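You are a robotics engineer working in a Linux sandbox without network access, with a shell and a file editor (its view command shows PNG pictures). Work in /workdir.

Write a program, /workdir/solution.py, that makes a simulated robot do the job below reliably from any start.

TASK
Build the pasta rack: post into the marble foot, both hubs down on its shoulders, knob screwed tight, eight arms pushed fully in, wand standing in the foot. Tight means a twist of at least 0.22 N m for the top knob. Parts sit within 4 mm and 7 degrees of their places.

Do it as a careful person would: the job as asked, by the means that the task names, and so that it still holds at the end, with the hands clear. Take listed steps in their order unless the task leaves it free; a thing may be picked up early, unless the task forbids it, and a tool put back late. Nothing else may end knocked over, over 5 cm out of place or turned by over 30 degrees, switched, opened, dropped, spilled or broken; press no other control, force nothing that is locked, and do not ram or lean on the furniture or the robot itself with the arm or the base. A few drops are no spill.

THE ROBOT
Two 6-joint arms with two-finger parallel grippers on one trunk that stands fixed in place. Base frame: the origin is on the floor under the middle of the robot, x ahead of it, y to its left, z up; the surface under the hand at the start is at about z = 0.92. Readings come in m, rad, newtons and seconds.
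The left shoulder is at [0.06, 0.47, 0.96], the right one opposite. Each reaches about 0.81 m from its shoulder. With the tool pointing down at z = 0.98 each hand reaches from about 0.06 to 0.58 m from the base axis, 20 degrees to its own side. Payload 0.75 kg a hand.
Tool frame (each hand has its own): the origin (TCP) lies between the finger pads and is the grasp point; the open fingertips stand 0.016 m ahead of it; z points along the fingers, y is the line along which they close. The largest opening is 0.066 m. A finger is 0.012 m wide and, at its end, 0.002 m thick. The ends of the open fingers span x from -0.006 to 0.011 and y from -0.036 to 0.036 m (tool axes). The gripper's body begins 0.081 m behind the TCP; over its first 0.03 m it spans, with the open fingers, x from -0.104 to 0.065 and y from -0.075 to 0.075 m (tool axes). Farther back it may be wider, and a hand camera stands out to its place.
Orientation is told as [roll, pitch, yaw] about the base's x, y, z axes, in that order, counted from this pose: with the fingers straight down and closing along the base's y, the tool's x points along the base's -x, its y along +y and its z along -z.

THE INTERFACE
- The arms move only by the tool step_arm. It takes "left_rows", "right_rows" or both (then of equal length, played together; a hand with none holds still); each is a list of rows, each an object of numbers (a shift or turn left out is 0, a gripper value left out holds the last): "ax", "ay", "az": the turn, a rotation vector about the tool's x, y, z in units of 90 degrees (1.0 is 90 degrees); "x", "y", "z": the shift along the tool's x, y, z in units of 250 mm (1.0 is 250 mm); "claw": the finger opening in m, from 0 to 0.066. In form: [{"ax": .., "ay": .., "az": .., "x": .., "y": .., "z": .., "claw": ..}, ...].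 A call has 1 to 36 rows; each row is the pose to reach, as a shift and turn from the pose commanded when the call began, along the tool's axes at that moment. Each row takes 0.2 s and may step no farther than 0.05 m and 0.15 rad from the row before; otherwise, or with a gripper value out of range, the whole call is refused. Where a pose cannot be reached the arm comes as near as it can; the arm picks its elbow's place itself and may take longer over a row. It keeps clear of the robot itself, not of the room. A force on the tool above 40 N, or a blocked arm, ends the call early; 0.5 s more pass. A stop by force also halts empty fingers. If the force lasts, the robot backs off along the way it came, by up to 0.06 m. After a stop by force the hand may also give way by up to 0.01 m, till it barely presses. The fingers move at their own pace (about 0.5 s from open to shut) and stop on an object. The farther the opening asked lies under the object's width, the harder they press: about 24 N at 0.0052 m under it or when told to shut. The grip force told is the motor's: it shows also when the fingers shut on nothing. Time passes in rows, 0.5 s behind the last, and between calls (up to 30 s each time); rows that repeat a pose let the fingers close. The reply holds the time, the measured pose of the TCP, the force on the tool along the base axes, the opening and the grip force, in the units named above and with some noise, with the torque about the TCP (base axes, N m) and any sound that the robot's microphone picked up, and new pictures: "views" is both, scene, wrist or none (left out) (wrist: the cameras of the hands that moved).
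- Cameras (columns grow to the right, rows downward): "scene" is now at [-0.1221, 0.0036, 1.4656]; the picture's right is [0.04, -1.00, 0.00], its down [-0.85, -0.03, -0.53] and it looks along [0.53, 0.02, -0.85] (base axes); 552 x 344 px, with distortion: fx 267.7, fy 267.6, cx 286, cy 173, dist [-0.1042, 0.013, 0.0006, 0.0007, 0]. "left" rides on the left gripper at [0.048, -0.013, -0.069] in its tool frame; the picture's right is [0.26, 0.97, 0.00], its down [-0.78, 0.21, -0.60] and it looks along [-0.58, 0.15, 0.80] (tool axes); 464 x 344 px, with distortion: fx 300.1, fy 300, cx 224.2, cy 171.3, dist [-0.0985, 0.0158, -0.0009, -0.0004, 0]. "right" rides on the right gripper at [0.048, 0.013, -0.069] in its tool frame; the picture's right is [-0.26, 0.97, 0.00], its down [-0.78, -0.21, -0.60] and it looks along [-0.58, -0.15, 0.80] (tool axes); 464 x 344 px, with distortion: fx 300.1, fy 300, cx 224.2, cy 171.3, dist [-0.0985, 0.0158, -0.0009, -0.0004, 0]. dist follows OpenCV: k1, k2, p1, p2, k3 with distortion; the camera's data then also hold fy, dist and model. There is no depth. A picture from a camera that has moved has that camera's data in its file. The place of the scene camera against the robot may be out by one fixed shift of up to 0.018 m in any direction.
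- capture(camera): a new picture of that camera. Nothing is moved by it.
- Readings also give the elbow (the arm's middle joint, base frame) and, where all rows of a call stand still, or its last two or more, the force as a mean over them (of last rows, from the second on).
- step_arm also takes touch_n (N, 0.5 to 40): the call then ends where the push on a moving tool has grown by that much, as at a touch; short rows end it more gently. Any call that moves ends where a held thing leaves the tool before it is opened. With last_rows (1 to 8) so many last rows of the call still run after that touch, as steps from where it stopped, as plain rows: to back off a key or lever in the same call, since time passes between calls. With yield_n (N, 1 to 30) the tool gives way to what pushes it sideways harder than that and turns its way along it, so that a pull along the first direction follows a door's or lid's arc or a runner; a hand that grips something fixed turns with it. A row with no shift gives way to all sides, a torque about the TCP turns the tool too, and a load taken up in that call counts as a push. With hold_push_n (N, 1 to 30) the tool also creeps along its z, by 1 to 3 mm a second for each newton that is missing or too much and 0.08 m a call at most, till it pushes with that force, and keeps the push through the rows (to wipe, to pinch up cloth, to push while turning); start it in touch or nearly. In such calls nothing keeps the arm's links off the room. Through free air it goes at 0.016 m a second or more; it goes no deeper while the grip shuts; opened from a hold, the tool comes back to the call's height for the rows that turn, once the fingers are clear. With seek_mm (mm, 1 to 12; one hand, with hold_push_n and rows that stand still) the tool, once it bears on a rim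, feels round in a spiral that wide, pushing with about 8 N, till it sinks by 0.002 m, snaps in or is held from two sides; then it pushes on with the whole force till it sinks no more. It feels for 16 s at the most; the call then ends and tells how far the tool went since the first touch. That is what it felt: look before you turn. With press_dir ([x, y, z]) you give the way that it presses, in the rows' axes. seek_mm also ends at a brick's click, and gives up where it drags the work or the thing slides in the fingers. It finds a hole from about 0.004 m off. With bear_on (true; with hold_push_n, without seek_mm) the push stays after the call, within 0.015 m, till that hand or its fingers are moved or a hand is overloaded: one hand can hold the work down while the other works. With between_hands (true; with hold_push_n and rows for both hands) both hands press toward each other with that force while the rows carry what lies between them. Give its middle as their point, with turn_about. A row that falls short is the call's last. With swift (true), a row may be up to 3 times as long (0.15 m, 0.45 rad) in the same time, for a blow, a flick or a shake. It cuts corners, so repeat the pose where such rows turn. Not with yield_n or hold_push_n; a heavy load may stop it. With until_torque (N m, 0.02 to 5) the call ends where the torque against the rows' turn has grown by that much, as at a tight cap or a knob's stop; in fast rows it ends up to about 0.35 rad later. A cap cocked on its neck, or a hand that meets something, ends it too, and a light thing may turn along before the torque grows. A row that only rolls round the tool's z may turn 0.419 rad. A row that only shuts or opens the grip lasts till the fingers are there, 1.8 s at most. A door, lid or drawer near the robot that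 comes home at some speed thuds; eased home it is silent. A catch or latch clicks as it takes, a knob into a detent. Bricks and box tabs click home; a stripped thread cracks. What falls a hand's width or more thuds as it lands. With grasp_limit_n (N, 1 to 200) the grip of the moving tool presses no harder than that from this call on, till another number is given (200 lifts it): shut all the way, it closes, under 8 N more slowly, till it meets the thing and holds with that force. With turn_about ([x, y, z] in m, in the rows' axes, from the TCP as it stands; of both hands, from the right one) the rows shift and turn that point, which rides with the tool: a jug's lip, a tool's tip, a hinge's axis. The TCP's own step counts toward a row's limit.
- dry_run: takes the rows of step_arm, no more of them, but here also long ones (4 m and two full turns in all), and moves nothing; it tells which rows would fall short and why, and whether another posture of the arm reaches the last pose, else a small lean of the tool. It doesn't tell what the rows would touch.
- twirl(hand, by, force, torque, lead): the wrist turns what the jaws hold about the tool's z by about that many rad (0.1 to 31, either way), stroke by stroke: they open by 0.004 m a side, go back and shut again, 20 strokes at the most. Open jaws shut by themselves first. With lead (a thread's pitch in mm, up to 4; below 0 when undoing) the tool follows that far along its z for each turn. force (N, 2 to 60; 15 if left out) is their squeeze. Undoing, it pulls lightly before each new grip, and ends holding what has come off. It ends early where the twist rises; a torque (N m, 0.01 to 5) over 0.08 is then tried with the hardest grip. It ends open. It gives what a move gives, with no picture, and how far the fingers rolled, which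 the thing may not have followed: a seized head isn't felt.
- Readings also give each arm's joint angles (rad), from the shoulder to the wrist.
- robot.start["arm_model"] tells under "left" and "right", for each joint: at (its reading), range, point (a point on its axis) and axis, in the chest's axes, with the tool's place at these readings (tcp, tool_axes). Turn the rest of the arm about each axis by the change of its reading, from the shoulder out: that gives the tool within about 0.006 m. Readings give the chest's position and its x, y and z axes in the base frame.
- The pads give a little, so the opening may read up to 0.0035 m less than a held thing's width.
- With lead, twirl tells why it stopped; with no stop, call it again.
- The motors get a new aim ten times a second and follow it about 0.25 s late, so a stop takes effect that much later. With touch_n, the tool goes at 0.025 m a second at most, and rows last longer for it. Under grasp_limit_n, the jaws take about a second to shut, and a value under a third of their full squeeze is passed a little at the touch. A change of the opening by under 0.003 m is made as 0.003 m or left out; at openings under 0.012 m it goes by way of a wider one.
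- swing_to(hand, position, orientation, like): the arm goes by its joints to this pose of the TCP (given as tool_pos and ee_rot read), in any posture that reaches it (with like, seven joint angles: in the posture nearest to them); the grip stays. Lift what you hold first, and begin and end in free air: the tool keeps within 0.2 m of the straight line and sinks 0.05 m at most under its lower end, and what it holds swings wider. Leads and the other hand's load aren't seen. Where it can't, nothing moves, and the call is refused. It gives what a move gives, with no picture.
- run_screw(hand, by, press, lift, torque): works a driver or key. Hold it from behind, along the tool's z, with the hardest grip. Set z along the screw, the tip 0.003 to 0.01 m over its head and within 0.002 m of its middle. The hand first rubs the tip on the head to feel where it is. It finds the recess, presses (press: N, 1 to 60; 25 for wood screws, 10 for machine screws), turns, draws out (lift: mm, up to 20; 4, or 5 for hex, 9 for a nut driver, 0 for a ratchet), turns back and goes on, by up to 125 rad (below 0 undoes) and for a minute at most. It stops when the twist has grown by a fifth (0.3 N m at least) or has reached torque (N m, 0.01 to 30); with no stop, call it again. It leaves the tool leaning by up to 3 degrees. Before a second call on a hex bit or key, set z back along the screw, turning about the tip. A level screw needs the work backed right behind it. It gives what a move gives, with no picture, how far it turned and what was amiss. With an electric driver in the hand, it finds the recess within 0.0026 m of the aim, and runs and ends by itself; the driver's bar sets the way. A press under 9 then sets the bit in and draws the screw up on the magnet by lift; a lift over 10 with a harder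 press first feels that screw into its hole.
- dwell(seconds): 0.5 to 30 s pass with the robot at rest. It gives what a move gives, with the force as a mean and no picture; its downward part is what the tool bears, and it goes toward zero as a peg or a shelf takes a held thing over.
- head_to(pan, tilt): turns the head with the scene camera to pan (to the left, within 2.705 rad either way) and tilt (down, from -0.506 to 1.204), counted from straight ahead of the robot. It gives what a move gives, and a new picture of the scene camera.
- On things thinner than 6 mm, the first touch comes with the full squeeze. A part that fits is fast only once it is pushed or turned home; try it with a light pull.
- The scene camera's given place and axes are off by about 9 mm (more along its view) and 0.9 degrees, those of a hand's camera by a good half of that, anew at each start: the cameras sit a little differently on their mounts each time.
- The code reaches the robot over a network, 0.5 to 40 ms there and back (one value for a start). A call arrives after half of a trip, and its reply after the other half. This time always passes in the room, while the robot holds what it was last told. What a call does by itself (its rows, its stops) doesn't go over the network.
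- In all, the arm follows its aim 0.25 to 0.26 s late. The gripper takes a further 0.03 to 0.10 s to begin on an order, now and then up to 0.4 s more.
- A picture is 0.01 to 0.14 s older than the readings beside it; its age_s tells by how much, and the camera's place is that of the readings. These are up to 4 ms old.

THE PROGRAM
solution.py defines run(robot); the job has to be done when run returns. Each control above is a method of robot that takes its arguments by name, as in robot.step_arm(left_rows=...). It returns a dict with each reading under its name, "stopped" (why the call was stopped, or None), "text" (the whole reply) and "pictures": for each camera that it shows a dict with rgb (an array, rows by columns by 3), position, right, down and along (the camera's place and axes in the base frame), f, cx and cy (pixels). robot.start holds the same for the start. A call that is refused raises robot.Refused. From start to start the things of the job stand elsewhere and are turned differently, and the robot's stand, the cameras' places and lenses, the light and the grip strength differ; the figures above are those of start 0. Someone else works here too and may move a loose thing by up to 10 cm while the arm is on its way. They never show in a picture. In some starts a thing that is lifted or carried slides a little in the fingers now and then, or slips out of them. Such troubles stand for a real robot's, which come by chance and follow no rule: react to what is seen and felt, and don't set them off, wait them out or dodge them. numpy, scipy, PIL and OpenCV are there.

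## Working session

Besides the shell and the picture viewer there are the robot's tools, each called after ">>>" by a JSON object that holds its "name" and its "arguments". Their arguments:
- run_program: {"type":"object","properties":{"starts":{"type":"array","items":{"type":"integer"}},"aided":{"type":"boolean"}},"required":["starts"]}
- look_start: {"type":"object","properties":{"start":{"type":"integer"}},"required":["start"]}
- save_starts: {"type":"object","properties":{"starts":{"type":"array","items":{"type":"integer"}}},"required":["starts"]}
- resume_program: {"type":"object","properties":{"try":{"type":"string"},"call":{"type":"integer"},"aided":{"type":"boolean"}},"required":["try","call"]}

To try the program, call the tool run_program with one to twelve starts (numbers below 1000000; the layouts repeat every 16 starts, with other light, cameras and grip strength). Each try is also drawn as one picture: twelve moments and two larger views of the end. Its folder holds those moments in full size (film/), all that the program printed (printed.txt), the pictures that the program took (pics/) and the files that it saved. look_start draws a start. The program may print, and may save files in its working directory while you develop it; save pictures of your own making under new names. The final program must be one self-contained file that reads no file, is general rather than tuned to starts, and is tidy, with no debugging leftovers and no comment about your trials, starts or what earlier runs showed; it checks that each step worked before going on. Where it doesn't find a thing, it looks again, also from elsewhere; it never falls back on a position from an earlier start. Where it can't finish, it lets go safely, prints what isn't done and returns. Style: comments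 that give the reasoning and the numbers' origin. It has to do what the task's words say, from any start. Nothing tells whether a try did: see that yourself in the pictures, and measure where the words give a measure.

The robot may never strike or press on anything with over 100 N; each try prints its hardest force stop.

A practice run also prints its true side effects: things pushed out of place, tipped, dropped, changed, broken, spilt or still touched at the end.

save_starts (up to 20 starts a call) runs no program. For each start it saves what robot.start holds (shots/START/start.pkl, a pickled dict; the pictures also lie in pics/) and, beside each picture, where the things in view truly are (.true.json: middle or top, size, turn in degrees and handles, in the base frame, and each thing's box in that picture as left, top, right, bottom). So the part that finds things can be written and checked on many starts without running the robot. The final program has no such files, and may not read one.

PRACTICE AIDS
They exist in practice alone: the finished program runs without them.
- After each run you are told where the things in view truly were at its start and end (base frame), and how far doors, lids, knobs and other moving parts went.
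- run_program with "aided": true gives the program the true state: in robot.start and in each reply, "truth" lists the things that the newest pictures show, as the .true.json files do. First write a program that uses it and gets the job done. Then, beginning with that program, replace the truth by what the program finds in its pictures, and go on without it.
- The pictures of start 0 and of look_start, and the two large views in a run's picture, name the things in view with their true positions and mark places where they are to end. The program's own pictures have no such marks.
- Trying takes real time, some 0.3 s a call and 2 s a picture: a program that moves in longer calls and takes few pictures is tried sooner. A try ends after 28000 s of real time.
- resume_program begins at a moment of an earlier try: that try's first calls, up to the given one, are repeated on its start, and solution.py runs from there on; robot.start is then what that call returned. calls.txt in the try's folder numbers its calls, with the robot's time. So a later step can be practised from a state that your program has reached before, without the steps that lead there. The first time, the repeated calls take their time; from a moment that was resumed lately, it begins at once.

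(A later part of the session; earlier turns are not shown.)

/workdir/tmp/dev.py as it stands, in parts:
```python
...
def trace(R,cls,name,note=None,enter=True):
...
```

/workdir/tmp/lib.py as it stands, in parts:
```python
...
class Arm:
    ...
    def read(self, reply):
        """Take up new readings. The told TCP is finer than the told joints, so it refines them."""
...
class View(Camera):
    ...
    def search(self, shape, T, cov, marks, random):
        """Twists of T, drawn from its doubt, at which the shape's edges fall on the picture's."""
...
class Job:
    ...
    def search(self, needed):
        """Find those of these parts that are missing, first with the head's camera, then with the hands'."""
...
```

>>> {"name": "run_program", "arguments": {"starts": [98,110,111,112,113,114,115,116,117,118,119,120], "aided": true}}

```text
start 98: the program ran to its end; ended at 3117 s after 1712 calls; force stops 0; side effects: none; picture: runs/039_start98/film.png
truly, at the start (base frame, m): marble foot middle [0.43, -0.031, 0.937], turned -97.0 degrees; rack post middle [0.34, 0.305, 0.933], turned 91.0 degrees; pale hub middle [0.534, 0.288, 0.935], turned 118.0 degrees; dark hub middle [0.453, 0.123, 0.935], turned -26.0 degrees; rack arm middle [0.44, -0.158, 0.941], turned 5.0 degrees; rack arm middle [0.443, -0.191, 0.941], turned 5.0 degrees; rack arm middle [0.445, -0.224, 0.941], turned 5.0 degrees; rack arm middle [0.448, -0.257, 0.941], turned 5.0 degrees; rack arm middle [0.451, -0.29, 0.941], turned 5.0 degrees; rack arm middle [0.453, -0.323, 0.941], turned 5.0 degrees; rack arm middle [0.456, -0.356, 0.941], turned 5.0 degrees; rack arm middle [0.459, -0.388, 0.941], turned 5.0 degrees; red wand middle [0.454, -0.422, 0.941],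 turned -85.0 degrees; top knob middle [0.4, 0.45, 0.939], turned -165.0 degrees; notched rest middle [0.451, -0.291, 0.93], turned -85.0 degrees; water jug middle [0.67, -0.32, 1.0], turned -90.0 degrees
truly, at the end (base frame, m): marble foot middle [0.43, -0.031, 0.937], turned -97.0 degrees; rack post middle [0.429, -0.031, 1.091], turned 84.0 degrees; pale hub middle [0.429, -0.031, 1.162], turned -5.0 degrees; dark hub middle [0.429, -0.031, 1.227], turned -141.0 degrees; rack arm middle [0.495, 0.02, 1.223], turned -142.0 degrees; rack arm middle [0.436, 0.051, 1.158], turned 85.0 degrees; rack arm middle [0.378, 0.033, 1.224], turned -51.0 degrees; rack arm middle [0.481, -0.096, 1.223], turned -52.0 degrees; rack arm middle [0.346, -0.025, 1.159], turned -4.0 degrees; rack arm middle [0.422, -0.114, 1.159], turned 85.0 degrees; rack arm middle [0.365, -0.084, 1.223], turned 39.0 degrees; red wand middle [0.372, -0.076, 1.008], turned 67.0 degrees; top knob middle [0.429, -0.031, 1.261], turned 82.0 degrees; notched rest middle [0.451, -0.29, 0.93], turned -86.0 degrees; teapot middle [0.21, -0.83, 0.979], turned 180.0 degrees; tumbler middle [0.63, -0.46, 0.968], turned 176.0 degrees
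truly, parts that move: kitchen scale tare button slides from 0 (shut) to 2 (open) mm: -0 at the start, -0 to -0 on the way, -0 at the end; peninsula top drawer slides from 0 (shut) to 395 (open) mm: 0 at the start, 0 to 0 on the way, 0 at the end
Setback: the left arm was stopped: stopped in row 6 (left hand): the held thing left the tool; the commanded p
Setback: the right arm was stopped: out of reach.
The knob held against 0.35 N m.
Setback: the rod 3 has turned in the fingers.
calls 1712 pictures 305 sim 3117s cpu 331s wall 4559s

start 110: the program ran to its end; ended at 2395 s after 1296 calls; force stops 0; side effects: none; picture: runs/039_start110/film.png
truly, at the start (base frame, m): marble foot middle [0.409, -0.042, 0.937], turned -93.0 degrees; rack post middle [0.361, 0.233, 0.933], turned 98.0 degrees; pale hub middle [0.471, 0.086, 0.935], turned 93.0 degrees; dark hub middle [0.496, 0.426, 0.935], turned -22.0 degrees; rack arm middle [0.397, -0.217, 0.941], turned -5.0 degrees; rack arm middle [0.394, -0.25, 0.941], turned -5.0 degrees; rack arm middle [0.391, -0.283, 0.941], turned -5.0 degrees; rack arm middle [0.387, -0.316, 0.941], turned -5.0 degrees; rack arm middle [0.384, -0.349, 0.941], turned -5.0 degrees; rack arm middle [0.381, -0.381, 0.941], turned -5.0 degrees; rack arm middle [0.378, -0.414, 0.941], turned -5.0 degrees; rack arm middle [0.375, -0.447, 0.941], turned -5.0 degrees; red wand middle [0.364, -0.479, 0.941], turned -95.0 degrees; top knob middle [0.548, 0.174, 0.939], turned -87.0 degrees; notched rest middle [0.384, -0.35, 0.93], turned -95.0 degrees; nutcracker middle [0.735, 0.5, 0.946], turned -90.0 degrees
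truly, at the end (base frame, m): marble foot middle [0.409, -0.042, 0.937], turned -93.0 degrees; rack post middle [0.409, -0.042, 1.091], turned 87.0 degrees; pale hub middle [0.409, -0.042, 1.162], turned 86.0 degrees; dark hub middle [0.409, -0.042, 1.227], turned -139.0 degrees; rack arm middle [0.472, 0.012, 1.224], turned 40.0 degrees; rack arm middle [0.414, 0.041, 1.159], turned -94.0 degrees; rack arm middle [0.492, -0.047, 1.159], turned 177.0 degrees; rack arm middle [0.355, 0.02, 1.223], turned 131.0 degrees; rack arm middle [0.464, -0.105, 1.224], turned -49.0 degrees; rack arm middle [0.326, -0.035, 1.158], turned -5.0 degrees; rack arm middle [0.402, -0.124, 1.159], turned -95.0 degrees; rack arm middle [0.347, -0.097, 1.223], turned 41.0 degrees; red wand middle [0.355, -0.091, 1.008], turned -63.0 degrees; top knob middle [0.409, -0.042, 1.261], turned -68.0 degrees; notched rest middle [0.384, -0.349, 0.93], turned -96.0 degrees; tumbler middle [0.63, -0.51, 0.968], turned 176.0 degrees
truly, parts that move: peninsula top drawer slides from 0 (shut) to 395 (open) mm: 0 at the start, 0 to 0 on the way, 0 at the end; kitchen scale tare button slides from 0 (shut) to 2 (open) mm: -0 at the start, -0 to -0 on the way, -0 at the end
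The knob held against 0.49 N m.
calls 1296 pictures 242 sim 2395s cpu 253s wall 3347s

start 111: the program ran to its end; ended at 3369 s after 1789 calls; force stops 0; side effects: none; picture: runs/039_start111/film.png
truly, at the start (base frame, m): marble foot middle [0.406, -0.002, 0.937], turned -101.0 degrees; rack post middle [0.34, 0.273, 0.933], turned 92.0 degrees; pale hub middle [0.488, 0.448, 0.935], turned -124.0 degrees; dark hub middle [0.419, 0.209, 0.935], turned 146.0 degrees; rack arm middle [0.436, -0.193, 0.941], turned -5.0 degrees; rack arm middle [0.433, -0.226, 0.941], turned -5.0 degrees; rack arm middle [0.431, -0.259, 0.941], turned -5.0 degrees; rack arm middle [0.428, -0.292, 0.941], turned -5.0 degrees; rack arm middle [0.425, -0.325, 0.941], turned -5.0 degrees; rack arm middle [0.422, -0.358, 0.941], turned -5.0 degrees; rack arm middle [0.42, -0.391, 0.941], turned -5.0 degrees; rack arm middle [0.417, -0.423, 0.941], turned -5.0 degrees; red wand middle [0.407, -0.456, 0.941], turned -95.0 degrees; top knob middle [0.284, 0.3, 0.939], turned 5.0 degrees; notched rest middle [0.425, -0.326, 0.93], turned -95.0 degrees; water jug middle [0.62, -0.32, 1.0], turned -90.0 degrees
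truly, at the end (base frame, m): marble foot middle [0.406, -0.002, 0.937], turned -101.0 degrees; rack post middle [0.406, -0.002, 1.091], turned 79.0 degrees; pale hub middle [0.405, -0.002, 1.162], turned 169.0 degrees; dark hub middle [0.406, -0.002, 1.227], turned -57.0 degrees; rack arm middle [0.476, 0.042, 1.224], turned 32.0 degrees; rack arm middle [0.42, 0.08, 1.159], turned 80.0 degrees; rack arm middle [0.487, -0.016, 1.159], turned 170.0 degrees; rack arm middle [0.361, 0.068, 1.223], turned -57.0 degrees; rack arm middle [0.451, -0.071, 1.223], turned -57.0 degrees; rack arm middle [0.324, 0.015, 1.159], turned -12.0 degrees; rack arm middle [0.39, -0.083, 1.159], turned 79.0 degrees; rack arm middle [0.337, -0.047, 1.224], turned 33.0 degrees; red wand middle [0.345, -0.043, 1.008], turned -50.0 degrees; top knob middle [0.406, -0.002, 1.261], turned -51.0 degrees; notched rest middle [0.425, -0.326, 0.93], turned -95.0 degrees; tumbler middle [0.58, -0.46, 0.968], turned 176.0 degrees
truly, parts that move: kitchen scale tare button slides from 0 (shut) to 2 (open) mm: -0 at the start, -0 to -0 on the way, -0 at the end; peninsula top drawer slides from 0 (shut) to 395 (open) mm: 0 at the start, 0 to 0 on the way, 0 at the end
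The knob held against 0.32 N m.
calls 1789 pictures 381 sim 3369s cpu 414s wall 4608s

start 112: the program ran to its end; ended at 3303 s after 1749 calls; force stops 0; side effects: none; picture: runs/039_start112/film.png
truly, at the start (base frame, m): marble foot middle [0.381, 0.0, 0.937], turned 16.0 degrees; rack post middle [0.311, 0.324, 0.933], turned 93.0 degrees; pale hub middle [0.433, 0.272, 0.935], turned 66.0 degrees; dark hub middle [0.415, 0.155, 0.935], turned -67.0 degrees; rack arm middle [0.354, -0.142, 0.941], turned 12.0 degrees; rack arm middle [0.36, -0.174, 0.941], turned 12.0 degrees; rack arm middle [0.367, -0.207, 0.941], turned 12.0 degrees; rack arm middle [0.373, -0.239, 0.941], turned 12.0 degrees; rack arm middle [0.38, -0.271, 0.941], turned 12.0 degrees; rack arm middle [0.387, -0.304, 0.941], turned 12.0 degrees; rack arm middle [0.393, -0.336, 0.941], turned 12.0 degrees; rack arm middle [0.4, -0.368, 0.941], turned 12.0 degrees; red wand middle [0.399, -0.402, 0.941], turned -78.0 degrees; top knob middle [0.378, 0.397, 0.939], turned 126.0 degrees; notched rest middle [0.38, -0.273, 0.93], turned -78.0 degrees; water jug middle [0.62, -0.32, 1.0], turned -90.0 degrees
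truly, at the end (base frame, m): marble foot middle [0.381, 0.0, 0.937], turned 16.0 degrees; rack post middle [0.381, 0.0, 1.091], turned 106.0 degrees; pale hub middle [0.381, 0.0, 1.162], turned -163.0 degrees; dark hub middle [0.381, 0.0, 1.227], turned -119.0 degrees; rack arm middle [0.421, 0.073, 1.223], turned -119.0 degrees; rack arm middle [0.46, 0.023, 1.159], turned -164.0 degrees; rack arm middle [0.356, 0.08, 1.159], turned -73.0 degrees; rack arm middle [0.454, -0.039, 1.223], turned -27.0 degrees; rack arm middle [0.308, 0.039, 1.223], turned -28.0 degrees; rack arm middle [0.404, -0.079, 1.159], turned 107.0 degrees; rack arm middle [0.302, -0.023, 1.159], turned -163.0 degrees; rack arm middle [0.341, -0.072, 1.224], turned 61.0 degrees; red wand middle [0.446, -0.036, 1.008], turned 43.0 degrees; top knob middle [0.381, 0.0, 1.261], turned -169.0 degrees; notched rest middle [0.38, -0.272, 0.93], turned -78.0 degrees; tumbler middle [0.58, -0.46, 0.968], turned 176.0 degrees
truly, parts that move: kitchen scale tare button slides from 0 (shut) to 2 (open) mm: -0 at the start, -0 to -0 on the way, -0 at the end; peninsula top drawer slides from 0 (shut) to 395 (open) mm: 0 at the start, 0 to 0 on the way, 0 at the end
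Setback: the knob is not where it was.
The knob held against 0.39 N m.
Setback: the right arm was stopped: out of reach.
Setback: no free way for the left arm.
Setback: no free way for the left arm.
Setback: the rod 2 has come out a little.
calls 1749 pictures 337 sim 3303s cpu 387s wall 4628s

start 113: the program ran to its end; ended at 2567 s after 1369 calls; force stops 0; side effects: none; picture: runs/039_start113/film.png
truly, at the start (base frame, m): marble foot middle [0.426, -0.01, 0.937], turned 66.0 degrees; rack post middle [0.329, 0.286, 0.933], turned 88.0 degrees; pale hub middle [0.415, 0.229, 0.935], turned 22.0 degrees; dark hub middle [0.429, 0.347, 0.935], turned 53.0 degrees; rack arm middle [0.386, -0.184, 0.941], turned -2.0 degrees; rack arm middle [0.384, -0.217, 0.941], turned -2.0 degrees; rack arm middle [0.383, -0.25, 0.941], turned -2.0 degrees; rack arm middle [0.382, -0.283, 0.941], turned -2.0 degrees; rack arm middle [0.381, -0.316, 0.941], turned -2.0 degrees; rack arm middle [0.379, -0.349, 0.941], turned -2.0 degrees; rack arm middle [0.378, -0.382, 0.941], turned -2.0 degrees; rack arm middle [0.377, -0.415, 0.941], turned -2.0 degrees; red wand middle [0.368, -0.447, 0.941], turned -92.0 degrees; top knob middle [0.487, 0.132, 0.939], turned -75.0 degrees; notched rest middle [0.381, -0.317, 0.93], turned -92.0 degrees; water jug middle [0.62, -0.32, 1.0], turned -90.0 degrees
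truly, at the end (base frame, m): marble foot middle [0.426, -0.01, 0.937], turned 66.0 degrees; rack post middle [0.426, -0.01, 1.091], turned 155.0 degrees; pale hub middle [0.426, -0.01, 1.162], turned -25.0 degrees; dark hub middle [0.425, -0.01, 1.227], turned -70.0 degrees; rack arm middle [0.462, 0.066, 1.159], turned -115.0 degrees; rack arm middle [0.503, 0.019, 1.223], turned -160.0 degrees; rack arm middle [0.398, 0.068, 1.223], turned 109.0 degrees; rack arm middle [0.501, -0.046, 1.159], turned -26.0 degrees; rack arm middle [0.351, 0.025, 1.159], turned -25.0 degrees; rack arm middle [0.453, -0.088, 1.224], turned 110.0 degrees; rack arm middle [0.348, -0.038, 1.224], turned -161.0 degrees; rack arm middle [0.391, -0.084, 1.159], turned -115.0 degrees; red wand middle [0.495, 0.016, 1.008], turned -13.0 degrees; top knob middle [0.426, -0.01, 1.261], turned -154.0 degrees; notched rest middle [0.38, -0.314, 0.93], turned -92.0 degrees; tumbler middle [0.58, -0.46, 0.968], turned 176.0 degrees
truly, parts that move: kitchen scale tare button slides from 0 (shut) to 2 (open) mm: -0 at the start, -0 to -0 on the way, -0 at the end; peninsula top drawer slides from 0 (shut) to 395 (open) mm: 0 at the start, 0 to 0 on the way, 0 at the end
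Setback: the foot is not where it was.
The knob held against 0.40 N m.
calls 1369 pictures 261 sim 2567s cpu 285s wall 3721s

start 114: the program ran to its end; ended at 2590 s after 1308 calls; force stops 0; side effects: none; picture: runs/039_start114/film.png
truly, at the start (base frame, m): marble foot middle [0.43, -0.031, 0.937], turned -97.0 degrees; rack post middle [0.34, 0.305, 0.933], turned 91.0 degrees; pale hub middle [0.534, 0.288, 0.935], turned 118.0 degrees; dark hub middle [0.453, 0.123, 0.935], turned -26.0 degrees; rack arm middle [0.44, -0.158, 0.941], turned 5.0 degrees; rack arm middle [0.443, -0.191, 0.941], turned 5.0 degrees; rack arm middle [0.445, -0.224, 0.941], turned 5.0 degrees; rack arm middle [0.448, -0.257, 0.941], turned 5.0 degrees; rack arm middle [0.451, -0.29, 0.941], turned 5.0 degrees; rack arm middle [0.453, -0.323, 0.941], turned 5.0 degrees; rack arm middle [0.456, -0.356, 0.941], turned 5.0 degrees; rack arm middle [0.459, -0.388, 0.941], turned 5.0 degrees; red wand middle [0.454, -0.422, 0.941], turned -85.0 degrees; top knob middle [0.4, 0.45, 0.939], turned -165.0 degrees; notched rest middle [0.451, -0.291, 0.93], turned -85.0 degrees; tumbler middle [0.63, -0.46, 0.968], turned 176.0 degrees
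truly, at the end (base frame, m): marble foot middle [0.43, -0.031, 0.937], turned -97.0 degrees; rack post middle [0.43, -0.031, 1.091], turned 83.0 degrees; pale hub middle [0.43, -0.032, 1.162], turned -7.0 degrees; dark hub middle [0.429, -0.031, 1.227], turned -142.0 degrees; rack arm middle [0.496, 0.019, 1.223], turned -143.0 degrees; rack arm middle [0.44, 0.051, 1.158], turned 82.0 degrees; rack arm middle [0.378, 0.034, 1.224], turned -52.0 degrees; rack arm middle [0.481, -0.096, 1.224], turned -52.0 degrees; rack arm middle [0.347, -0.024, 1.159], turned -5.0 degrees; rack arm middle [0.421, -0.114, 1.159], turned 84.0 degrees; rack arm middle [0.364, -0.082, 1.224], turned 38.0 degrees; red wand middle [0.371, -0.076, 1.009], turned 114.0 degrees; top knob middle [0.43, -0.031, 1.261], turned 38.0 degrees; notched rest middle [0.451, -0.29, 0.93], turned -85.0 degrees; teapot middle [0.21, -0.83, 0.979], turned 180.0 degrees; tumbler middle [0.63, -0.46, 0.968], turned 176.0 degrees
truly, parts that move: kitchen scale tare button slides from 0 (shut) to 2 (open) mm: -0 at the start, -0 to -0 on the way, -0 at the end; nutcracker lever turns from -4 (shut) to 100 (open) degrees: 100 at the start, 100 to 100 on the way, 100 at the end; peninsula top drawer slides from 0 (shut) to 395 (open) mm: 0 at the start, 0 to 0 on the way, 0 at the end
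Setback: the pale hub is not where it was.
The knob held against 0.63 N m.
Setback: the rod 2 is not where it was.
calls 1308 pictures 246 sim 2590s cpu 280s wall 3687s

start 115: the program ran to its end; ended at 3541 s after 1889 calls; force stops 0; side effects: none; picture: runs/039_start115/film.png
truly, at the start (base frame, m): marble foot middle [0.398, -0.012, 0.937], turned 94.0 degrees; rack post middle [0.297, 0.311, 0.933], turned 93.0 degrees; pale hub middle [0.384, 0.219, 0.935], turned -87.0 degrees; dark hub middle [0.488, 0.145, 0.935], turned -85.0 degrees; rack arm middle [0.327, -0.145, 0.941], turned 14.0 degrees; rack arm middle [0.335, -0.177, 0.941], turned 14.0 degrees; rack arm middle [0.343, -0.209, 0.941], turned 14.0 degrees; rack arm middle [0.351, -0.241, 0.941], turned 14.0 degrees; rack arm middle [0.359, -0.273, 0.941], turned 14.0 degrees; rack arm middle [0.366, -0.305, 0.941], turned 14.0 degrees; rack arm middle [0.374, -0.337, 0.941], turned 14.0 degrees; rack arm middle [0.382, -0.369, 0.941], turned 14.0 degrees; red wand middle [0.383, -0.403, 0.941], turned -76.0 degrees; top knob middle [0.407, 0.318, 0.939], turned -77.0 degrees; notched rest middle [0.359, -0.274, 0.93], turned -76.0 degrees; water jug middle [0.62, -0.32, 1.0], turned -90.0 degrees
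truly, at the end (base frame, m): marble foot middle [0.398, -0.012, 0.937], turned 94.0 degrees; rack post middle [0.398, -0.012, 1.091], turned 95.0 degrees; pale hub middle [0.398, -0.013, 1.162], turned 5.0 degrees; dark hub middle [0.399, -0.012, 1.227], turned -40.0 degrees; rack arm middle [0.453, 0.051, 1.223], turned -130.0 degrees; rack arm middle [0.392, 0.07, 1.158], turned -85.0 degrees; rack arm middle [0.461, -0.066, 1.224], turned -41.0 degrees; rack arm middle [0.336, 0.041, 1.224], turned -41.0 degrees; rack arm middle [0.405, -0.095, 1.158], turned 95.0 degrees; rack arm middle [0.315, -0.02, 1.158], turned -175.0 degrees; rack arm middle [0.346, -0.076, 1.224], turned -130.0 degrees; red wand middle [0.447, 0.043, 1.008], turned -60.0 degrees; top knob middle [0.398, -0.012, 1.261], turned -71.0 degrees; notched rest middle [0.358, -0.273, 0.93], turned -76.0 degrees; tumbler middle [0.58, -0.46, 0.968], turned 176.0 degrees; teapot middle [0.16, -0.83, 0.979], turned 180.0 degrees
truly, parts that move: peninsula top drawer slides from 0 (shut) to 395 (open) mm: 0 at the start, 0 to 0 on the way, 0 at the end; kitchen scale tare button slides from 0 (shut) to 2 (open) mm: -0 at the start, -0 to -0 on the way, -0 at the end
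The knob held against 0.56 N m.
Setback: no free way for the right arm.
Setback: the rod 8 has turned in the fingers.
Setback: no free way for the right arm.
calls 1889 pictures 357 sim 3541s cpu 414s wall 4934s

start 116: the program ran to its end; ended at 3033 s after 1538 calls; force stops 0; side effects: none; picture: runs/039_start116/film.png
truly, at the start (base frame, m): marble foot middle [0.379, 0.002, 0.937], turned 97.0 degrees; rack post middle [0.319, 0.319, 0.933], turned 85.0 degrees; pale hub middle [0.486, 0.302, 0.935], turned 163.0 degrees; dark hub middle [0.482, 0.173, 0.935], turned -100.0 degrees; rack arm middle [0.38, -0.155, 0.941], turned 7.0 degrees; rack arm middle [0.384, -0.188, 0.941], turned 7.0 degrees; rack arm middle [0.388, -0.22, 0.941], turned 7.0 degrees; rack arm middle [0.392, -0.253, 0.941], turned 7.0 degrees; rack arm middle [0.396, -0.286, 0.941], turned 7.0 degrees; rack arm middle [0.4, -0.319, 0.941], turned 7.0 degrees; rack arm middle [0.405, -0.351, 0.941], turned 7.0 degrees; rack arm middle [0.409, -0.384, 0.941], turned 7.0 degrees; red wand middle [0.405, -0.418, 0.941], turned -83.0 degrees; top knob middle [0.43, 0.398, 0.939], turned -128.0 degrees; notched rest middle [0.396, -0.287, 0.93], turned -83.0 degrees; water jug middle [0.62, -0.32, 1.0], turned -90.0 degrees
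truly, at the end (base frame, m): marble foot middle [0.379, 0.002, 0.937], turned 97.0 degrees; rack post middle [0.38, 0.002, 1.091], turned 98.0 degrees; pale hub middle [0.379, 0.002, 1.162], turned 8.0 degrees; dark hub middle [0.379, 0.002, 1.227], turned 143.0 degrees; rack arm middle [0.429, 0.069, 1.223], turned -126.0 degrees; rack arm middle [0.461, 0.015, 1.159], turned -171.0 degrees; rack arm middle [0.368, 0.084, 1.159], turned -82.0 degrees; rack arm middle [0.446, -0.047, 1.224], turned -37.0 degrees; rack arm middle [0.313, 0.052, 1.223], turned 143.0 degrees; rack arm middle [0.392, -0.079, 1.159], turned 99.0 degrees; rack arm middle [0.297, -0.009, 1.159], turned -171.0 degrees; rack arm middle [0.33, -0.064, 1.224], turned 53.0 degrees; red wand middle [0.424, 0.061, 1.008], turned -5.0 degrees; top knob middle [0.38, 0.002, 1.261], turned 51.0 degrees; notched rest middle [0.396, -0.286, 0.93], turned -83.0 degrees; tumbler middle [0.58, -0.46, 0.968], turned 176.0 degrees
truly, parts that move: kitchen scale tare button slides from 0 (shut) to 2 (open) mm: -0 at the start, -0 to -0 on the way, -0 at the end; nutcracker lever turns from -4 (shut) to 100 (open) degrees: 100 at the start, 100 to 100 on the way, 100 at the end; peninsula top drawer slides from 0 (shut) to 395 (open) mm: 0 at the start, 0 to 0 on the way, 0 at the end
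Setback: the knob is not where it was.
Setback: the knob is not where it was.
The knob held against 0.37 N m.
calls 1538 pictures 292 sim 3033s cpu 365s wall 4243s

start 117: the program ran to its end; ended at 2891 s after 1546 calls; force stops 0; side effects: none; picture: runs/039_start117/film.png
truly, at the start (base frame, m): marble foot middle [0.403, 0.007, 0.937], turned -155.0 degrees; rack post middle [0.289, 0.315, 0.933], turned 88.0 degrees; pale hub middle [0.473, 0.335, 0.935], turned 13.0 degrees; dark hub middle [0.383, 0.193, 0.935], turned 69.0 degrees; rack arm middle [0.419, -0.201, 0.941], turned -5.0 degrees; rack arm middle [0.416, -0.234, 0.941], turned -5.0 degrees; rack arm middle [0.413, -0.267, 0.941], turned -5.0 degrees; rack arm middle [0.41, -0.3, 0.941], turned -5.0 degrees; rack arm middle [0.407, -0.333, 0.941], turned -5.0 degrees; rack arm middle [0.404, -0.366, 0.941], turned -5.0 degrees; rack arm middle [0.402, -0.398, 0.941], turned -5.0 degrees; rack arm middle [0.399, -0.431, 0.941], turned -5.0 degrees; red wand middle [0.388, -0.463, 0.941], turned -95.0 degrees; top knob middle [0.476, 0.436, 0.939], turned -114.0 degrees; notched rest middle [0.407, -0.334, 0.93], turned -95.0 degrees; water jug middle [0.62, -0.32, 1.0], turned -90.0 degrees
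truly, at the end (base frame, m): marble foot middle [0.403, 0.007, 0.937], turned -155.0 degrees; rack post middle [0.403, 0.007, 1.091], turned 115.0 degrees; pale hub middle [0.403, 0.007, 1.162], turned -155.0 degrees; dark hub middle [0.403, 0.007, 1.227], turned -110.0 degrees; rack arm middle [0.479, 0.041, 1.158], turned 24.0 degrees; rack arm middle [0.431, 0.085, 1.224], turned 71.0 degrees; rack arm middle [0.481, -0.021, 1.223], turned -20.0 degrees; rack arm middle [0.369, 0.082, 1.159], turned 115.0 degrees; rack arm middle [0.438, -0.069, 1.159], turned 115.0 degrees; rack arm middle [0.325, 0.035, 1.224], turned -20.0 degrees; rack arm middle [0.374, -0.071, 1.223], turned 70.0 degrees; rack arm middle [0.327, -0.027, 1.159], turned -156.0 degrees; red wand middle [0.335, 0.033, 1.008], turned -104.0 degrees; top knob middle [0.403, 0.007, 1.261], turned 120.0 degrees; notched rest middle [0.407, -0.332, 0.93], turned -95.0 degrees; tumbler middle [0.58, -0.46, 0.968], turned 176.0 degrees
truly, parts that move: kitchen scale tare button slides from 0 (shut) to 2 (open) mm: -0 at the start, -0 to -0 on the way, -0 at the end; peninsula top drawer slides from 0 (shut) to 395 (open) mm: 0 at the start, 0 to 0 on the way, 0 at the end
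The knob held against 0.39 N m.
calls 1546 pictures 288 sim 2891s cpu 309s wall 4178s

start 118: the program ran to its end; ended at 2790 s after 1461 calls; force stops 0; side effects: none; picture: runs/039_start118/film.png
truly, at the start (base frame, m): marble foot middle [0.42, 0.0, 0.937], turned 86.0 degrees; rack post middle [0.3, 0.23, 0.933], turned 91.0 degrees; pale hub middle [0.432, 0.473, 0.935], turned 110.0 degrees; dark hub middle [0.394, 0.289, 0.935], turned -40.0 degrees; rack arm middle [0.392, -0.179, 0.941], turned 1.0 degrees; rack arm middle [0.393, -0.212, 0.941], turned 1.0 degrees; rack arm middle [0.394, -0.245, 0.941], turned 1.0 degrees; rack arm middle [0.394, -0.278, 0.941], turned 1.0 degrees; rack arm middle [0.395, -0.311, 0.941], turned 1.0 degrees; rack arm middle [0.396, -0.344, 0.941], turned 1.0 degrees; rack arm middle [0.397, -0.377, 0.941], turned 1.0 degrees; rack arm middle [0.397, -0.41, 0.941], turned 1.0 degrees; red wand middle [0.39, -0.443, 0.941], turned -89.0 degrees; top knob middle [0.459, 0.386, 0.939], turned 163.0 degrees; notched rest middle [0.395, -0.312, 0.93], turned -89.0 degrees; water jug middle [0.62, -0.32, 1.0], turned -90.0 degrees
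truly, at the end (base frame, m): marble foot middle [0.42, 0.0, 0.937], turned 86.0 degrees; rack post middle [0.42, 0.0, 1.091], turned 85.0 degrees; pale hub middle [0.419, 0.0, 1.162], turned 86.0 degrees; dark hub middle [0.42, 0.0, 1.227], turned -50.0 degrees; rack arm middle [0.483, 0.054, 1.224], turned -139.0 degrees; rack arm middle [0.425, 0.082, 1.159], turned -94.0 degrees; rack arm middle [0.368, 0.065, 1.224], turned -51.0 degrees; rack arm middle [0.473, -0.063, 1.224], turned -50.0 degrees; rack arm middle [0.337, 0.007, 1.159], turned -5.0 degrees; rack arm middle [0.415, -0.083, 1.16], turned -93.0 degrees; rack arm middle [0.356, -0.052, 1.224], turned 38.0 degrees; red wand middle [0.476, 0.048, 1.008], turned 6.0 degrees; top knob middle [0.42, 0.0, 1.261], turned 9.0 degrees; notched rest middle [0.395, -0.31, 0.93], turned -89.0 degrees; tumbler middle [0.58, -0.46, 0.968], turned 176.0 degrees; cup middle [0.584, -0.59, 0.957], turned 180.0 degrees
truly, parts that move: kitchen scale tare button slides from 0 (shut) to 2 (open) mm: -0 at the start, -0 to -0 on the way, -0 at the end; peninsula top drawer slides from 0 (shut) to 395 (open) mm: 0 at the start, 0 to 0 on the way, 0 at the end; peninsula second drawer slides from 0 (shut) to 395 (open) mm: 0 at the start, 0 to 0 on the way, 0 at the end
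The knob held against 0.42 N m.
Setback: the rod 8 has moved.
calls 1461 pictures 264 sim 2790s cpu 299s wall 3978s

start 119: the program ran to its end; ended at 4509 s after 2247 calls; force stops 0; side effects: none; picture: runs/039_start119/film.png
truly, at the start (base frame, m): marble foot middle [0.366, -0.008, 0.937], turned 102.0 degrees; rack post middle [0.297, 0.309, 0.933], turned 88.0 degrees; pale hub middle [0.387, 0.202, 0.935], turned -54.0 degrees; dark hub middle [0.491, 0.185, 0.935], turned -177.0 degrees; rack arm middle [0.386, -0.183, 0.941], turned -10.0 degrees; rack arm middle [0.381, -0.216, 0.941], turned -10.0 degrees; rack arm middle [0.375, -0.249, 0.941], turned -10.0 degrees; rack arm middle [0.37, -0.281, 0.941], turned -10.0 degrees; rack arm middle [0.364, -0.314, 0.941], turned -10.0 degrees; rack arm middle [0.359, -0.346, 0.941], turned -10.0 degrees; rack arm middle [0.353, -0.379, 0.941], turned -10.0 degrees; rack arm middle [0.348, -0.411, 0.941], turned -10.0 degrees; red wand middle [0.335, -0.442, 0.941], turned -100.0 degrees; top knob middle [0.494, 0.308, 0.939], turned -174.0 degrees; notched rest middle [0.364, -0.315, 0.93], turned -100.0 degrees; water jug middle [0.62, -0.32, 1.0], turned -90.0 degrees
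truly, at the end (base frame, m): marble foot middle [0.366, -0.008, 0.937], turned 102.0 degrees; rack post middle [0.366, -0.008, 1.091], turned 102.0 degrees; pale hub middle [0.366, -0.008, 1.162], turned 102.0 degrees; dark hub middle [0.366, -0.008, 1.227], turned 55.0 degrees; rack arm middle [0.414, 0.059, 1.224], turned 55.0 degrees; rack arm middle [0.447, 0.007, 1.159], turned 11.0 degrees; rack arm middle [0.349, 0.073, 1.158], turned -78.0 degrees; rack arm middle [0.433, -0.057, 1.224], turned -37.0 degrees; rack arm middle [0.299, 0.041, 1.223], turned -36.0 degrees; rack arm middle [0.382, -0.09, 1.159], turned -79.0 degrees; rack arm middle [0.285, -0.025, 1.16], turned -168.0 degrees; rack arm middle [0.318, -0.075, 1.224], turned 54.0 degrees; red wand middle [0.406, 0.053, 1.008], turned -74.0 degrees; top knob middle [0.366, -0.008, 1.261], turned 100.0 degrees; notched rest middle [0.364, -0.313, 0.93], turned -100.0 degrees; teapot lid middle [0.156, -0.83, 1.049], turned 180.0 degrees
truly, parts that move: kitchen scale tare button slides from 0 (shut) to 2 (open) mm: -0 at the start, -0 to -0 on the way, -0 at the end; peninsula top drawer slides from 0 (shut) to 395 (open) mm: 0 at the start, 0 to 0 on the way, 0 at the end
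The knob held against 0.31 N m.
Setback: the rod 6 has turned in the fingers.
Setback: the rod 1 is not where it was.
Setback: the rod 6 is not where it was.
Setback: the rod 1 has come out a little.
Setback: the rod 8 is not where it was.
Setback: the rod 2 has come out a little.
Setback: the rod 1 has come out a little.
Setback: the rod 8 is not where it was.
The rod 4 is in its hole, but could not be set quite straight.
calls 2247 pictures 526 sim 4509s cpu 574s wall 6185s

start 120: the program ran to its end; ended at 3399 s after 1938 calls; force stops 0; side effects: none; picture: runs/039_start120/film.png
truly, at the start (base frame, m): marble foot middle [0.403, 0.011, 0.937], turned -69.0 degrees; rack post middle [0.302, 0.287, 0.933], turned 91.0 degrees; pale hub middle [0.432, 0.311, 0.935], turned -174.0 degrees; dark hub middle [0.385, 0.193, 0.935], turned -180.0 degrees; rack arm middle [0.444, -0.143, 0.941], turned -2.0 degrees; rack arm middle [0.443, -0.176, 0.941], turned -2.0 degrees; rack arm middle [0.441, -0.209, 0.941], turned -2.0 degrees; rack arm middle [0.44, -0.242, 0.941], turned -2.0 degrees; rack arm middle [0.439, -0.275, 0.941], turned -2.0 degrees; rack arm middle [0.438, -0.308, 0.941], turned -2.0 degrees; rack arm middle [0.436, -0.341, 0.941], turned -2.0 degrees; rack arm middle [0.435, -0.374, 0.941], turned -2.0 degrees; red wand middle [0.426, -0.406, 0.941], turned -92.0 degrees; top knob middle [0.434, 0.397, 0.939], turned -131.0 degrees; notched rest middle [0.439, -0.276, 0.93], turned -92.0 degrees; water jug middle [0.62, -0.32, 1.0], turned -90.0 degrees
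truly, at the end (base frame, m): marble foot middle [0.403, 0.011, 0.937], turned -69.0 degrees; rack post middle [0.403, 0.011, 1.091], turned 110.0 degrees; pale hub middle [0.403, 0.011, 1.162], turned 111.0 degrees; dark hub middle [0.403, 0.011, 1.227], turned -115.0 degrees; rack arm middle [0.438, 0.087, 1.224], turned -114.0 degrees; rack arm middle [0.48, 0.042, 1.159], turned -158.0 degrees; rack arm middle [0.373, 0.088, 1.159], turned 111.0 degrees; rack arm middle [0.479, -0.022, 1.224], turned -24.0 degrees; rack arm middle [0.328, 0.046, 1.224], turned -25.0 degrees; rack arm middle [0.434, -0.066, 1.158], turned 111.0 degrees; rack arm middle [0.327, -0.02, 1.159], turned 22.0 degrees; rack arm middle [0.368, -0.063, 1.224], turned 64.0 degrees; red wand middle [0.373, -0.056, 1.008], turned 47.0 degrees; top knob middle [0.403, 0.011, 1.261], turned 112.0 degrees; notched rest middle [0.439, -0.273, 0.93], turned -92.0 degrees; tumbler middle [0.58, -0.46, 0.968], turned 176.0 degrees
truly, parts that move: kitchen scale tare button slides from 0 (shut) to 2 (open) mm: -0 at the start, -0 to -0 on the way, -0 at the end; peninsula top drawer slides from 0 (shut) to 395 (open) mm: 0 at the start, 0 to 0 on the way, 0 at the end
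The knob held against 0.39 N m.
The rod 1 is in its hole, but could not be set quite straight.
calls 1938 pictures 368 sim 3399s cpu 380s wall 4848s
```

```bash
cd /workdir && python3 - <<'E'
import glob,re,numpy as np
for r in sorted(glob.glob('runs/039_*')):
    L=open(r+'/trace.txt').read().split('\n'); reh=[];st=[];res=[]
    for l in L:
        m=re.search(r'ERR (\w+) up (\[.*?\]) side (\[.*?\])',l)
        if m: (reh if m.group(1)=='rehearse' else st).append((eval(m.group(2)),eval(m.group(3))))
        m=re.search(r'stroke .*-> \[(\S+) (\S+)\] (n\d+ \w+)',l)
        if m: res.append(m.groups())
    u=np.concatenate([x[0] for x in reh]); s=np.concatenate([x[1] for x in reh]); U=np.concatenate([x[0] for x in st]); S=np.concatenate([x[1] for x in st])
    print(r[9:],res[0][2],f'rehearse up {u.min():.1f}..{u.max():.1f} side {s.max():.1f} | strokes {len(st)} first up {max(st[0][0]):.1f} side {max(st[0][1]):.1f} all up {U.min():.1f}..{U.max():.1f} side {S.max():.1f} |',[x[:2] for x in res[-4:]])
E
echo; for s in 111 115 119 120; do echo == $s; grep -c "straighten rod" runs/039_start$s/trace.txt; done
```

```text
start110 n26 right rehearse up -1.2..2.6 side 2.6 | strokes 23 first up 1.0 side 1.5 all up -0.9..1.0 side 1.5 | [('80.0m', 'None'), ('100.0m', 'None'), ('0.37', '1.54'), ('0.49', '0.28')]
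start111 n22 right rehearse up -4.2..1.7 side 3.2 | strokes 30 first up 13.9 side 6.2 all up -1.7..13.9 side 6.2 | [('0.19', '0.56'), ('0.14', '0.56'), ('0.19', '0.56'), ('0.32', '0.56')]
start112 n23 right rehearse up -5.0..1.1 side 2.9 | strokes 26 first up 0.0 side 2.1 all up -1.2..2.1 side 3.5 | [('0.16', 'None'), ('0.19', 'None'), ('0.32', '1.54'), ('0.39', '0.56')]
start113 n19 right rehearse up -2.6..-0.6 side 2.3 | strokes 32 first up 0.0 side 1.2 all up -2.0..0.9 side 2.2 | [('60.0m', 'None'), ('0.18', 'None'), ('0.37', '0.28'), ('0.40', '0.28')]
start114 n25 right rehearse up -4.3..0.1 side 2.2 | strokes 24 first up -2.3 side 1.8 all up -6.5..3.8 side 2.1 | [('90.0m', 'None'), ('50.0m', 'None'), ('0.35', '1.40'), ('0.63', '0.56')]
start115 n23 right rehearse up -2.2..2.8 side 4.0 | strokes 26 first up 2.6 side 2.8 all up -5.4..2.6 side 3.1 | [('0.21', 'None'), ('0.21', 'None'), ('0.56', '1.40'), ('0.24', '0.56')]
start116 n13 left rehearse up 1.1..5.0 side 1.9 | strokes 47 first up 0.8 side 1.3 all up -1.0..1.0 side 1.6 | [('40.0m', 'None'), ('0.19', 'None'), ('0.33', '0.63'), ('0.37', '0.56')]
start117 n22 left rehearse up -4.1..-2.2 side 1.5 | strokes 27 first up -1.2 side 1.1 all up -2.6..0.8 side 2.4 | [('40.0m', 'None'), ('90.0m', 'None'), ('0.39', '1.26'), ('0.15', '0.28')]
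start118 n20 left rehearse up -3.4..1.8 side 2.2 | strokes 30 first up -0.2 side 1.2 all up -5.6..1.9 side 2.7 | [('80.0m', 'None'), ('100.0m', 'None'), ('0.37', '1.33'), ('0.42', '0.70')]
start119 n26 right rehearse up -3.5..1.5 side 3.6 | strokes 23 first up -0.8 side 0.9 all up -1.6..1.1 side 3.0 | [('80.0m', 'None'), ('80.0m', 'None'), ('0.31', '1.75'), ('0.22', '0.35')]
start120 n23 left rehearse up -1.7..2.2 side 1.6 | strokes 26 first up 0.4 side 2.4 all up -2.9..4.2 side 4.1 | [('80.0m', 'None'), ('120.0m', 'None'), ('0.36', '0.84'), ('0.39', '0.56')]
start98 n24 right rehearse up -2.9..1.4 side 3.9 | strokes 25 first up -2.3 side 1.6 all up -5.6..2.6 side 2.6 | [('0.18', 'None'), ('0.19', 'None'), ('0.35', '1.54'), ('0.24', '0.56')]

== 111
14
== 115
15
== 119
27
== 120
19
```

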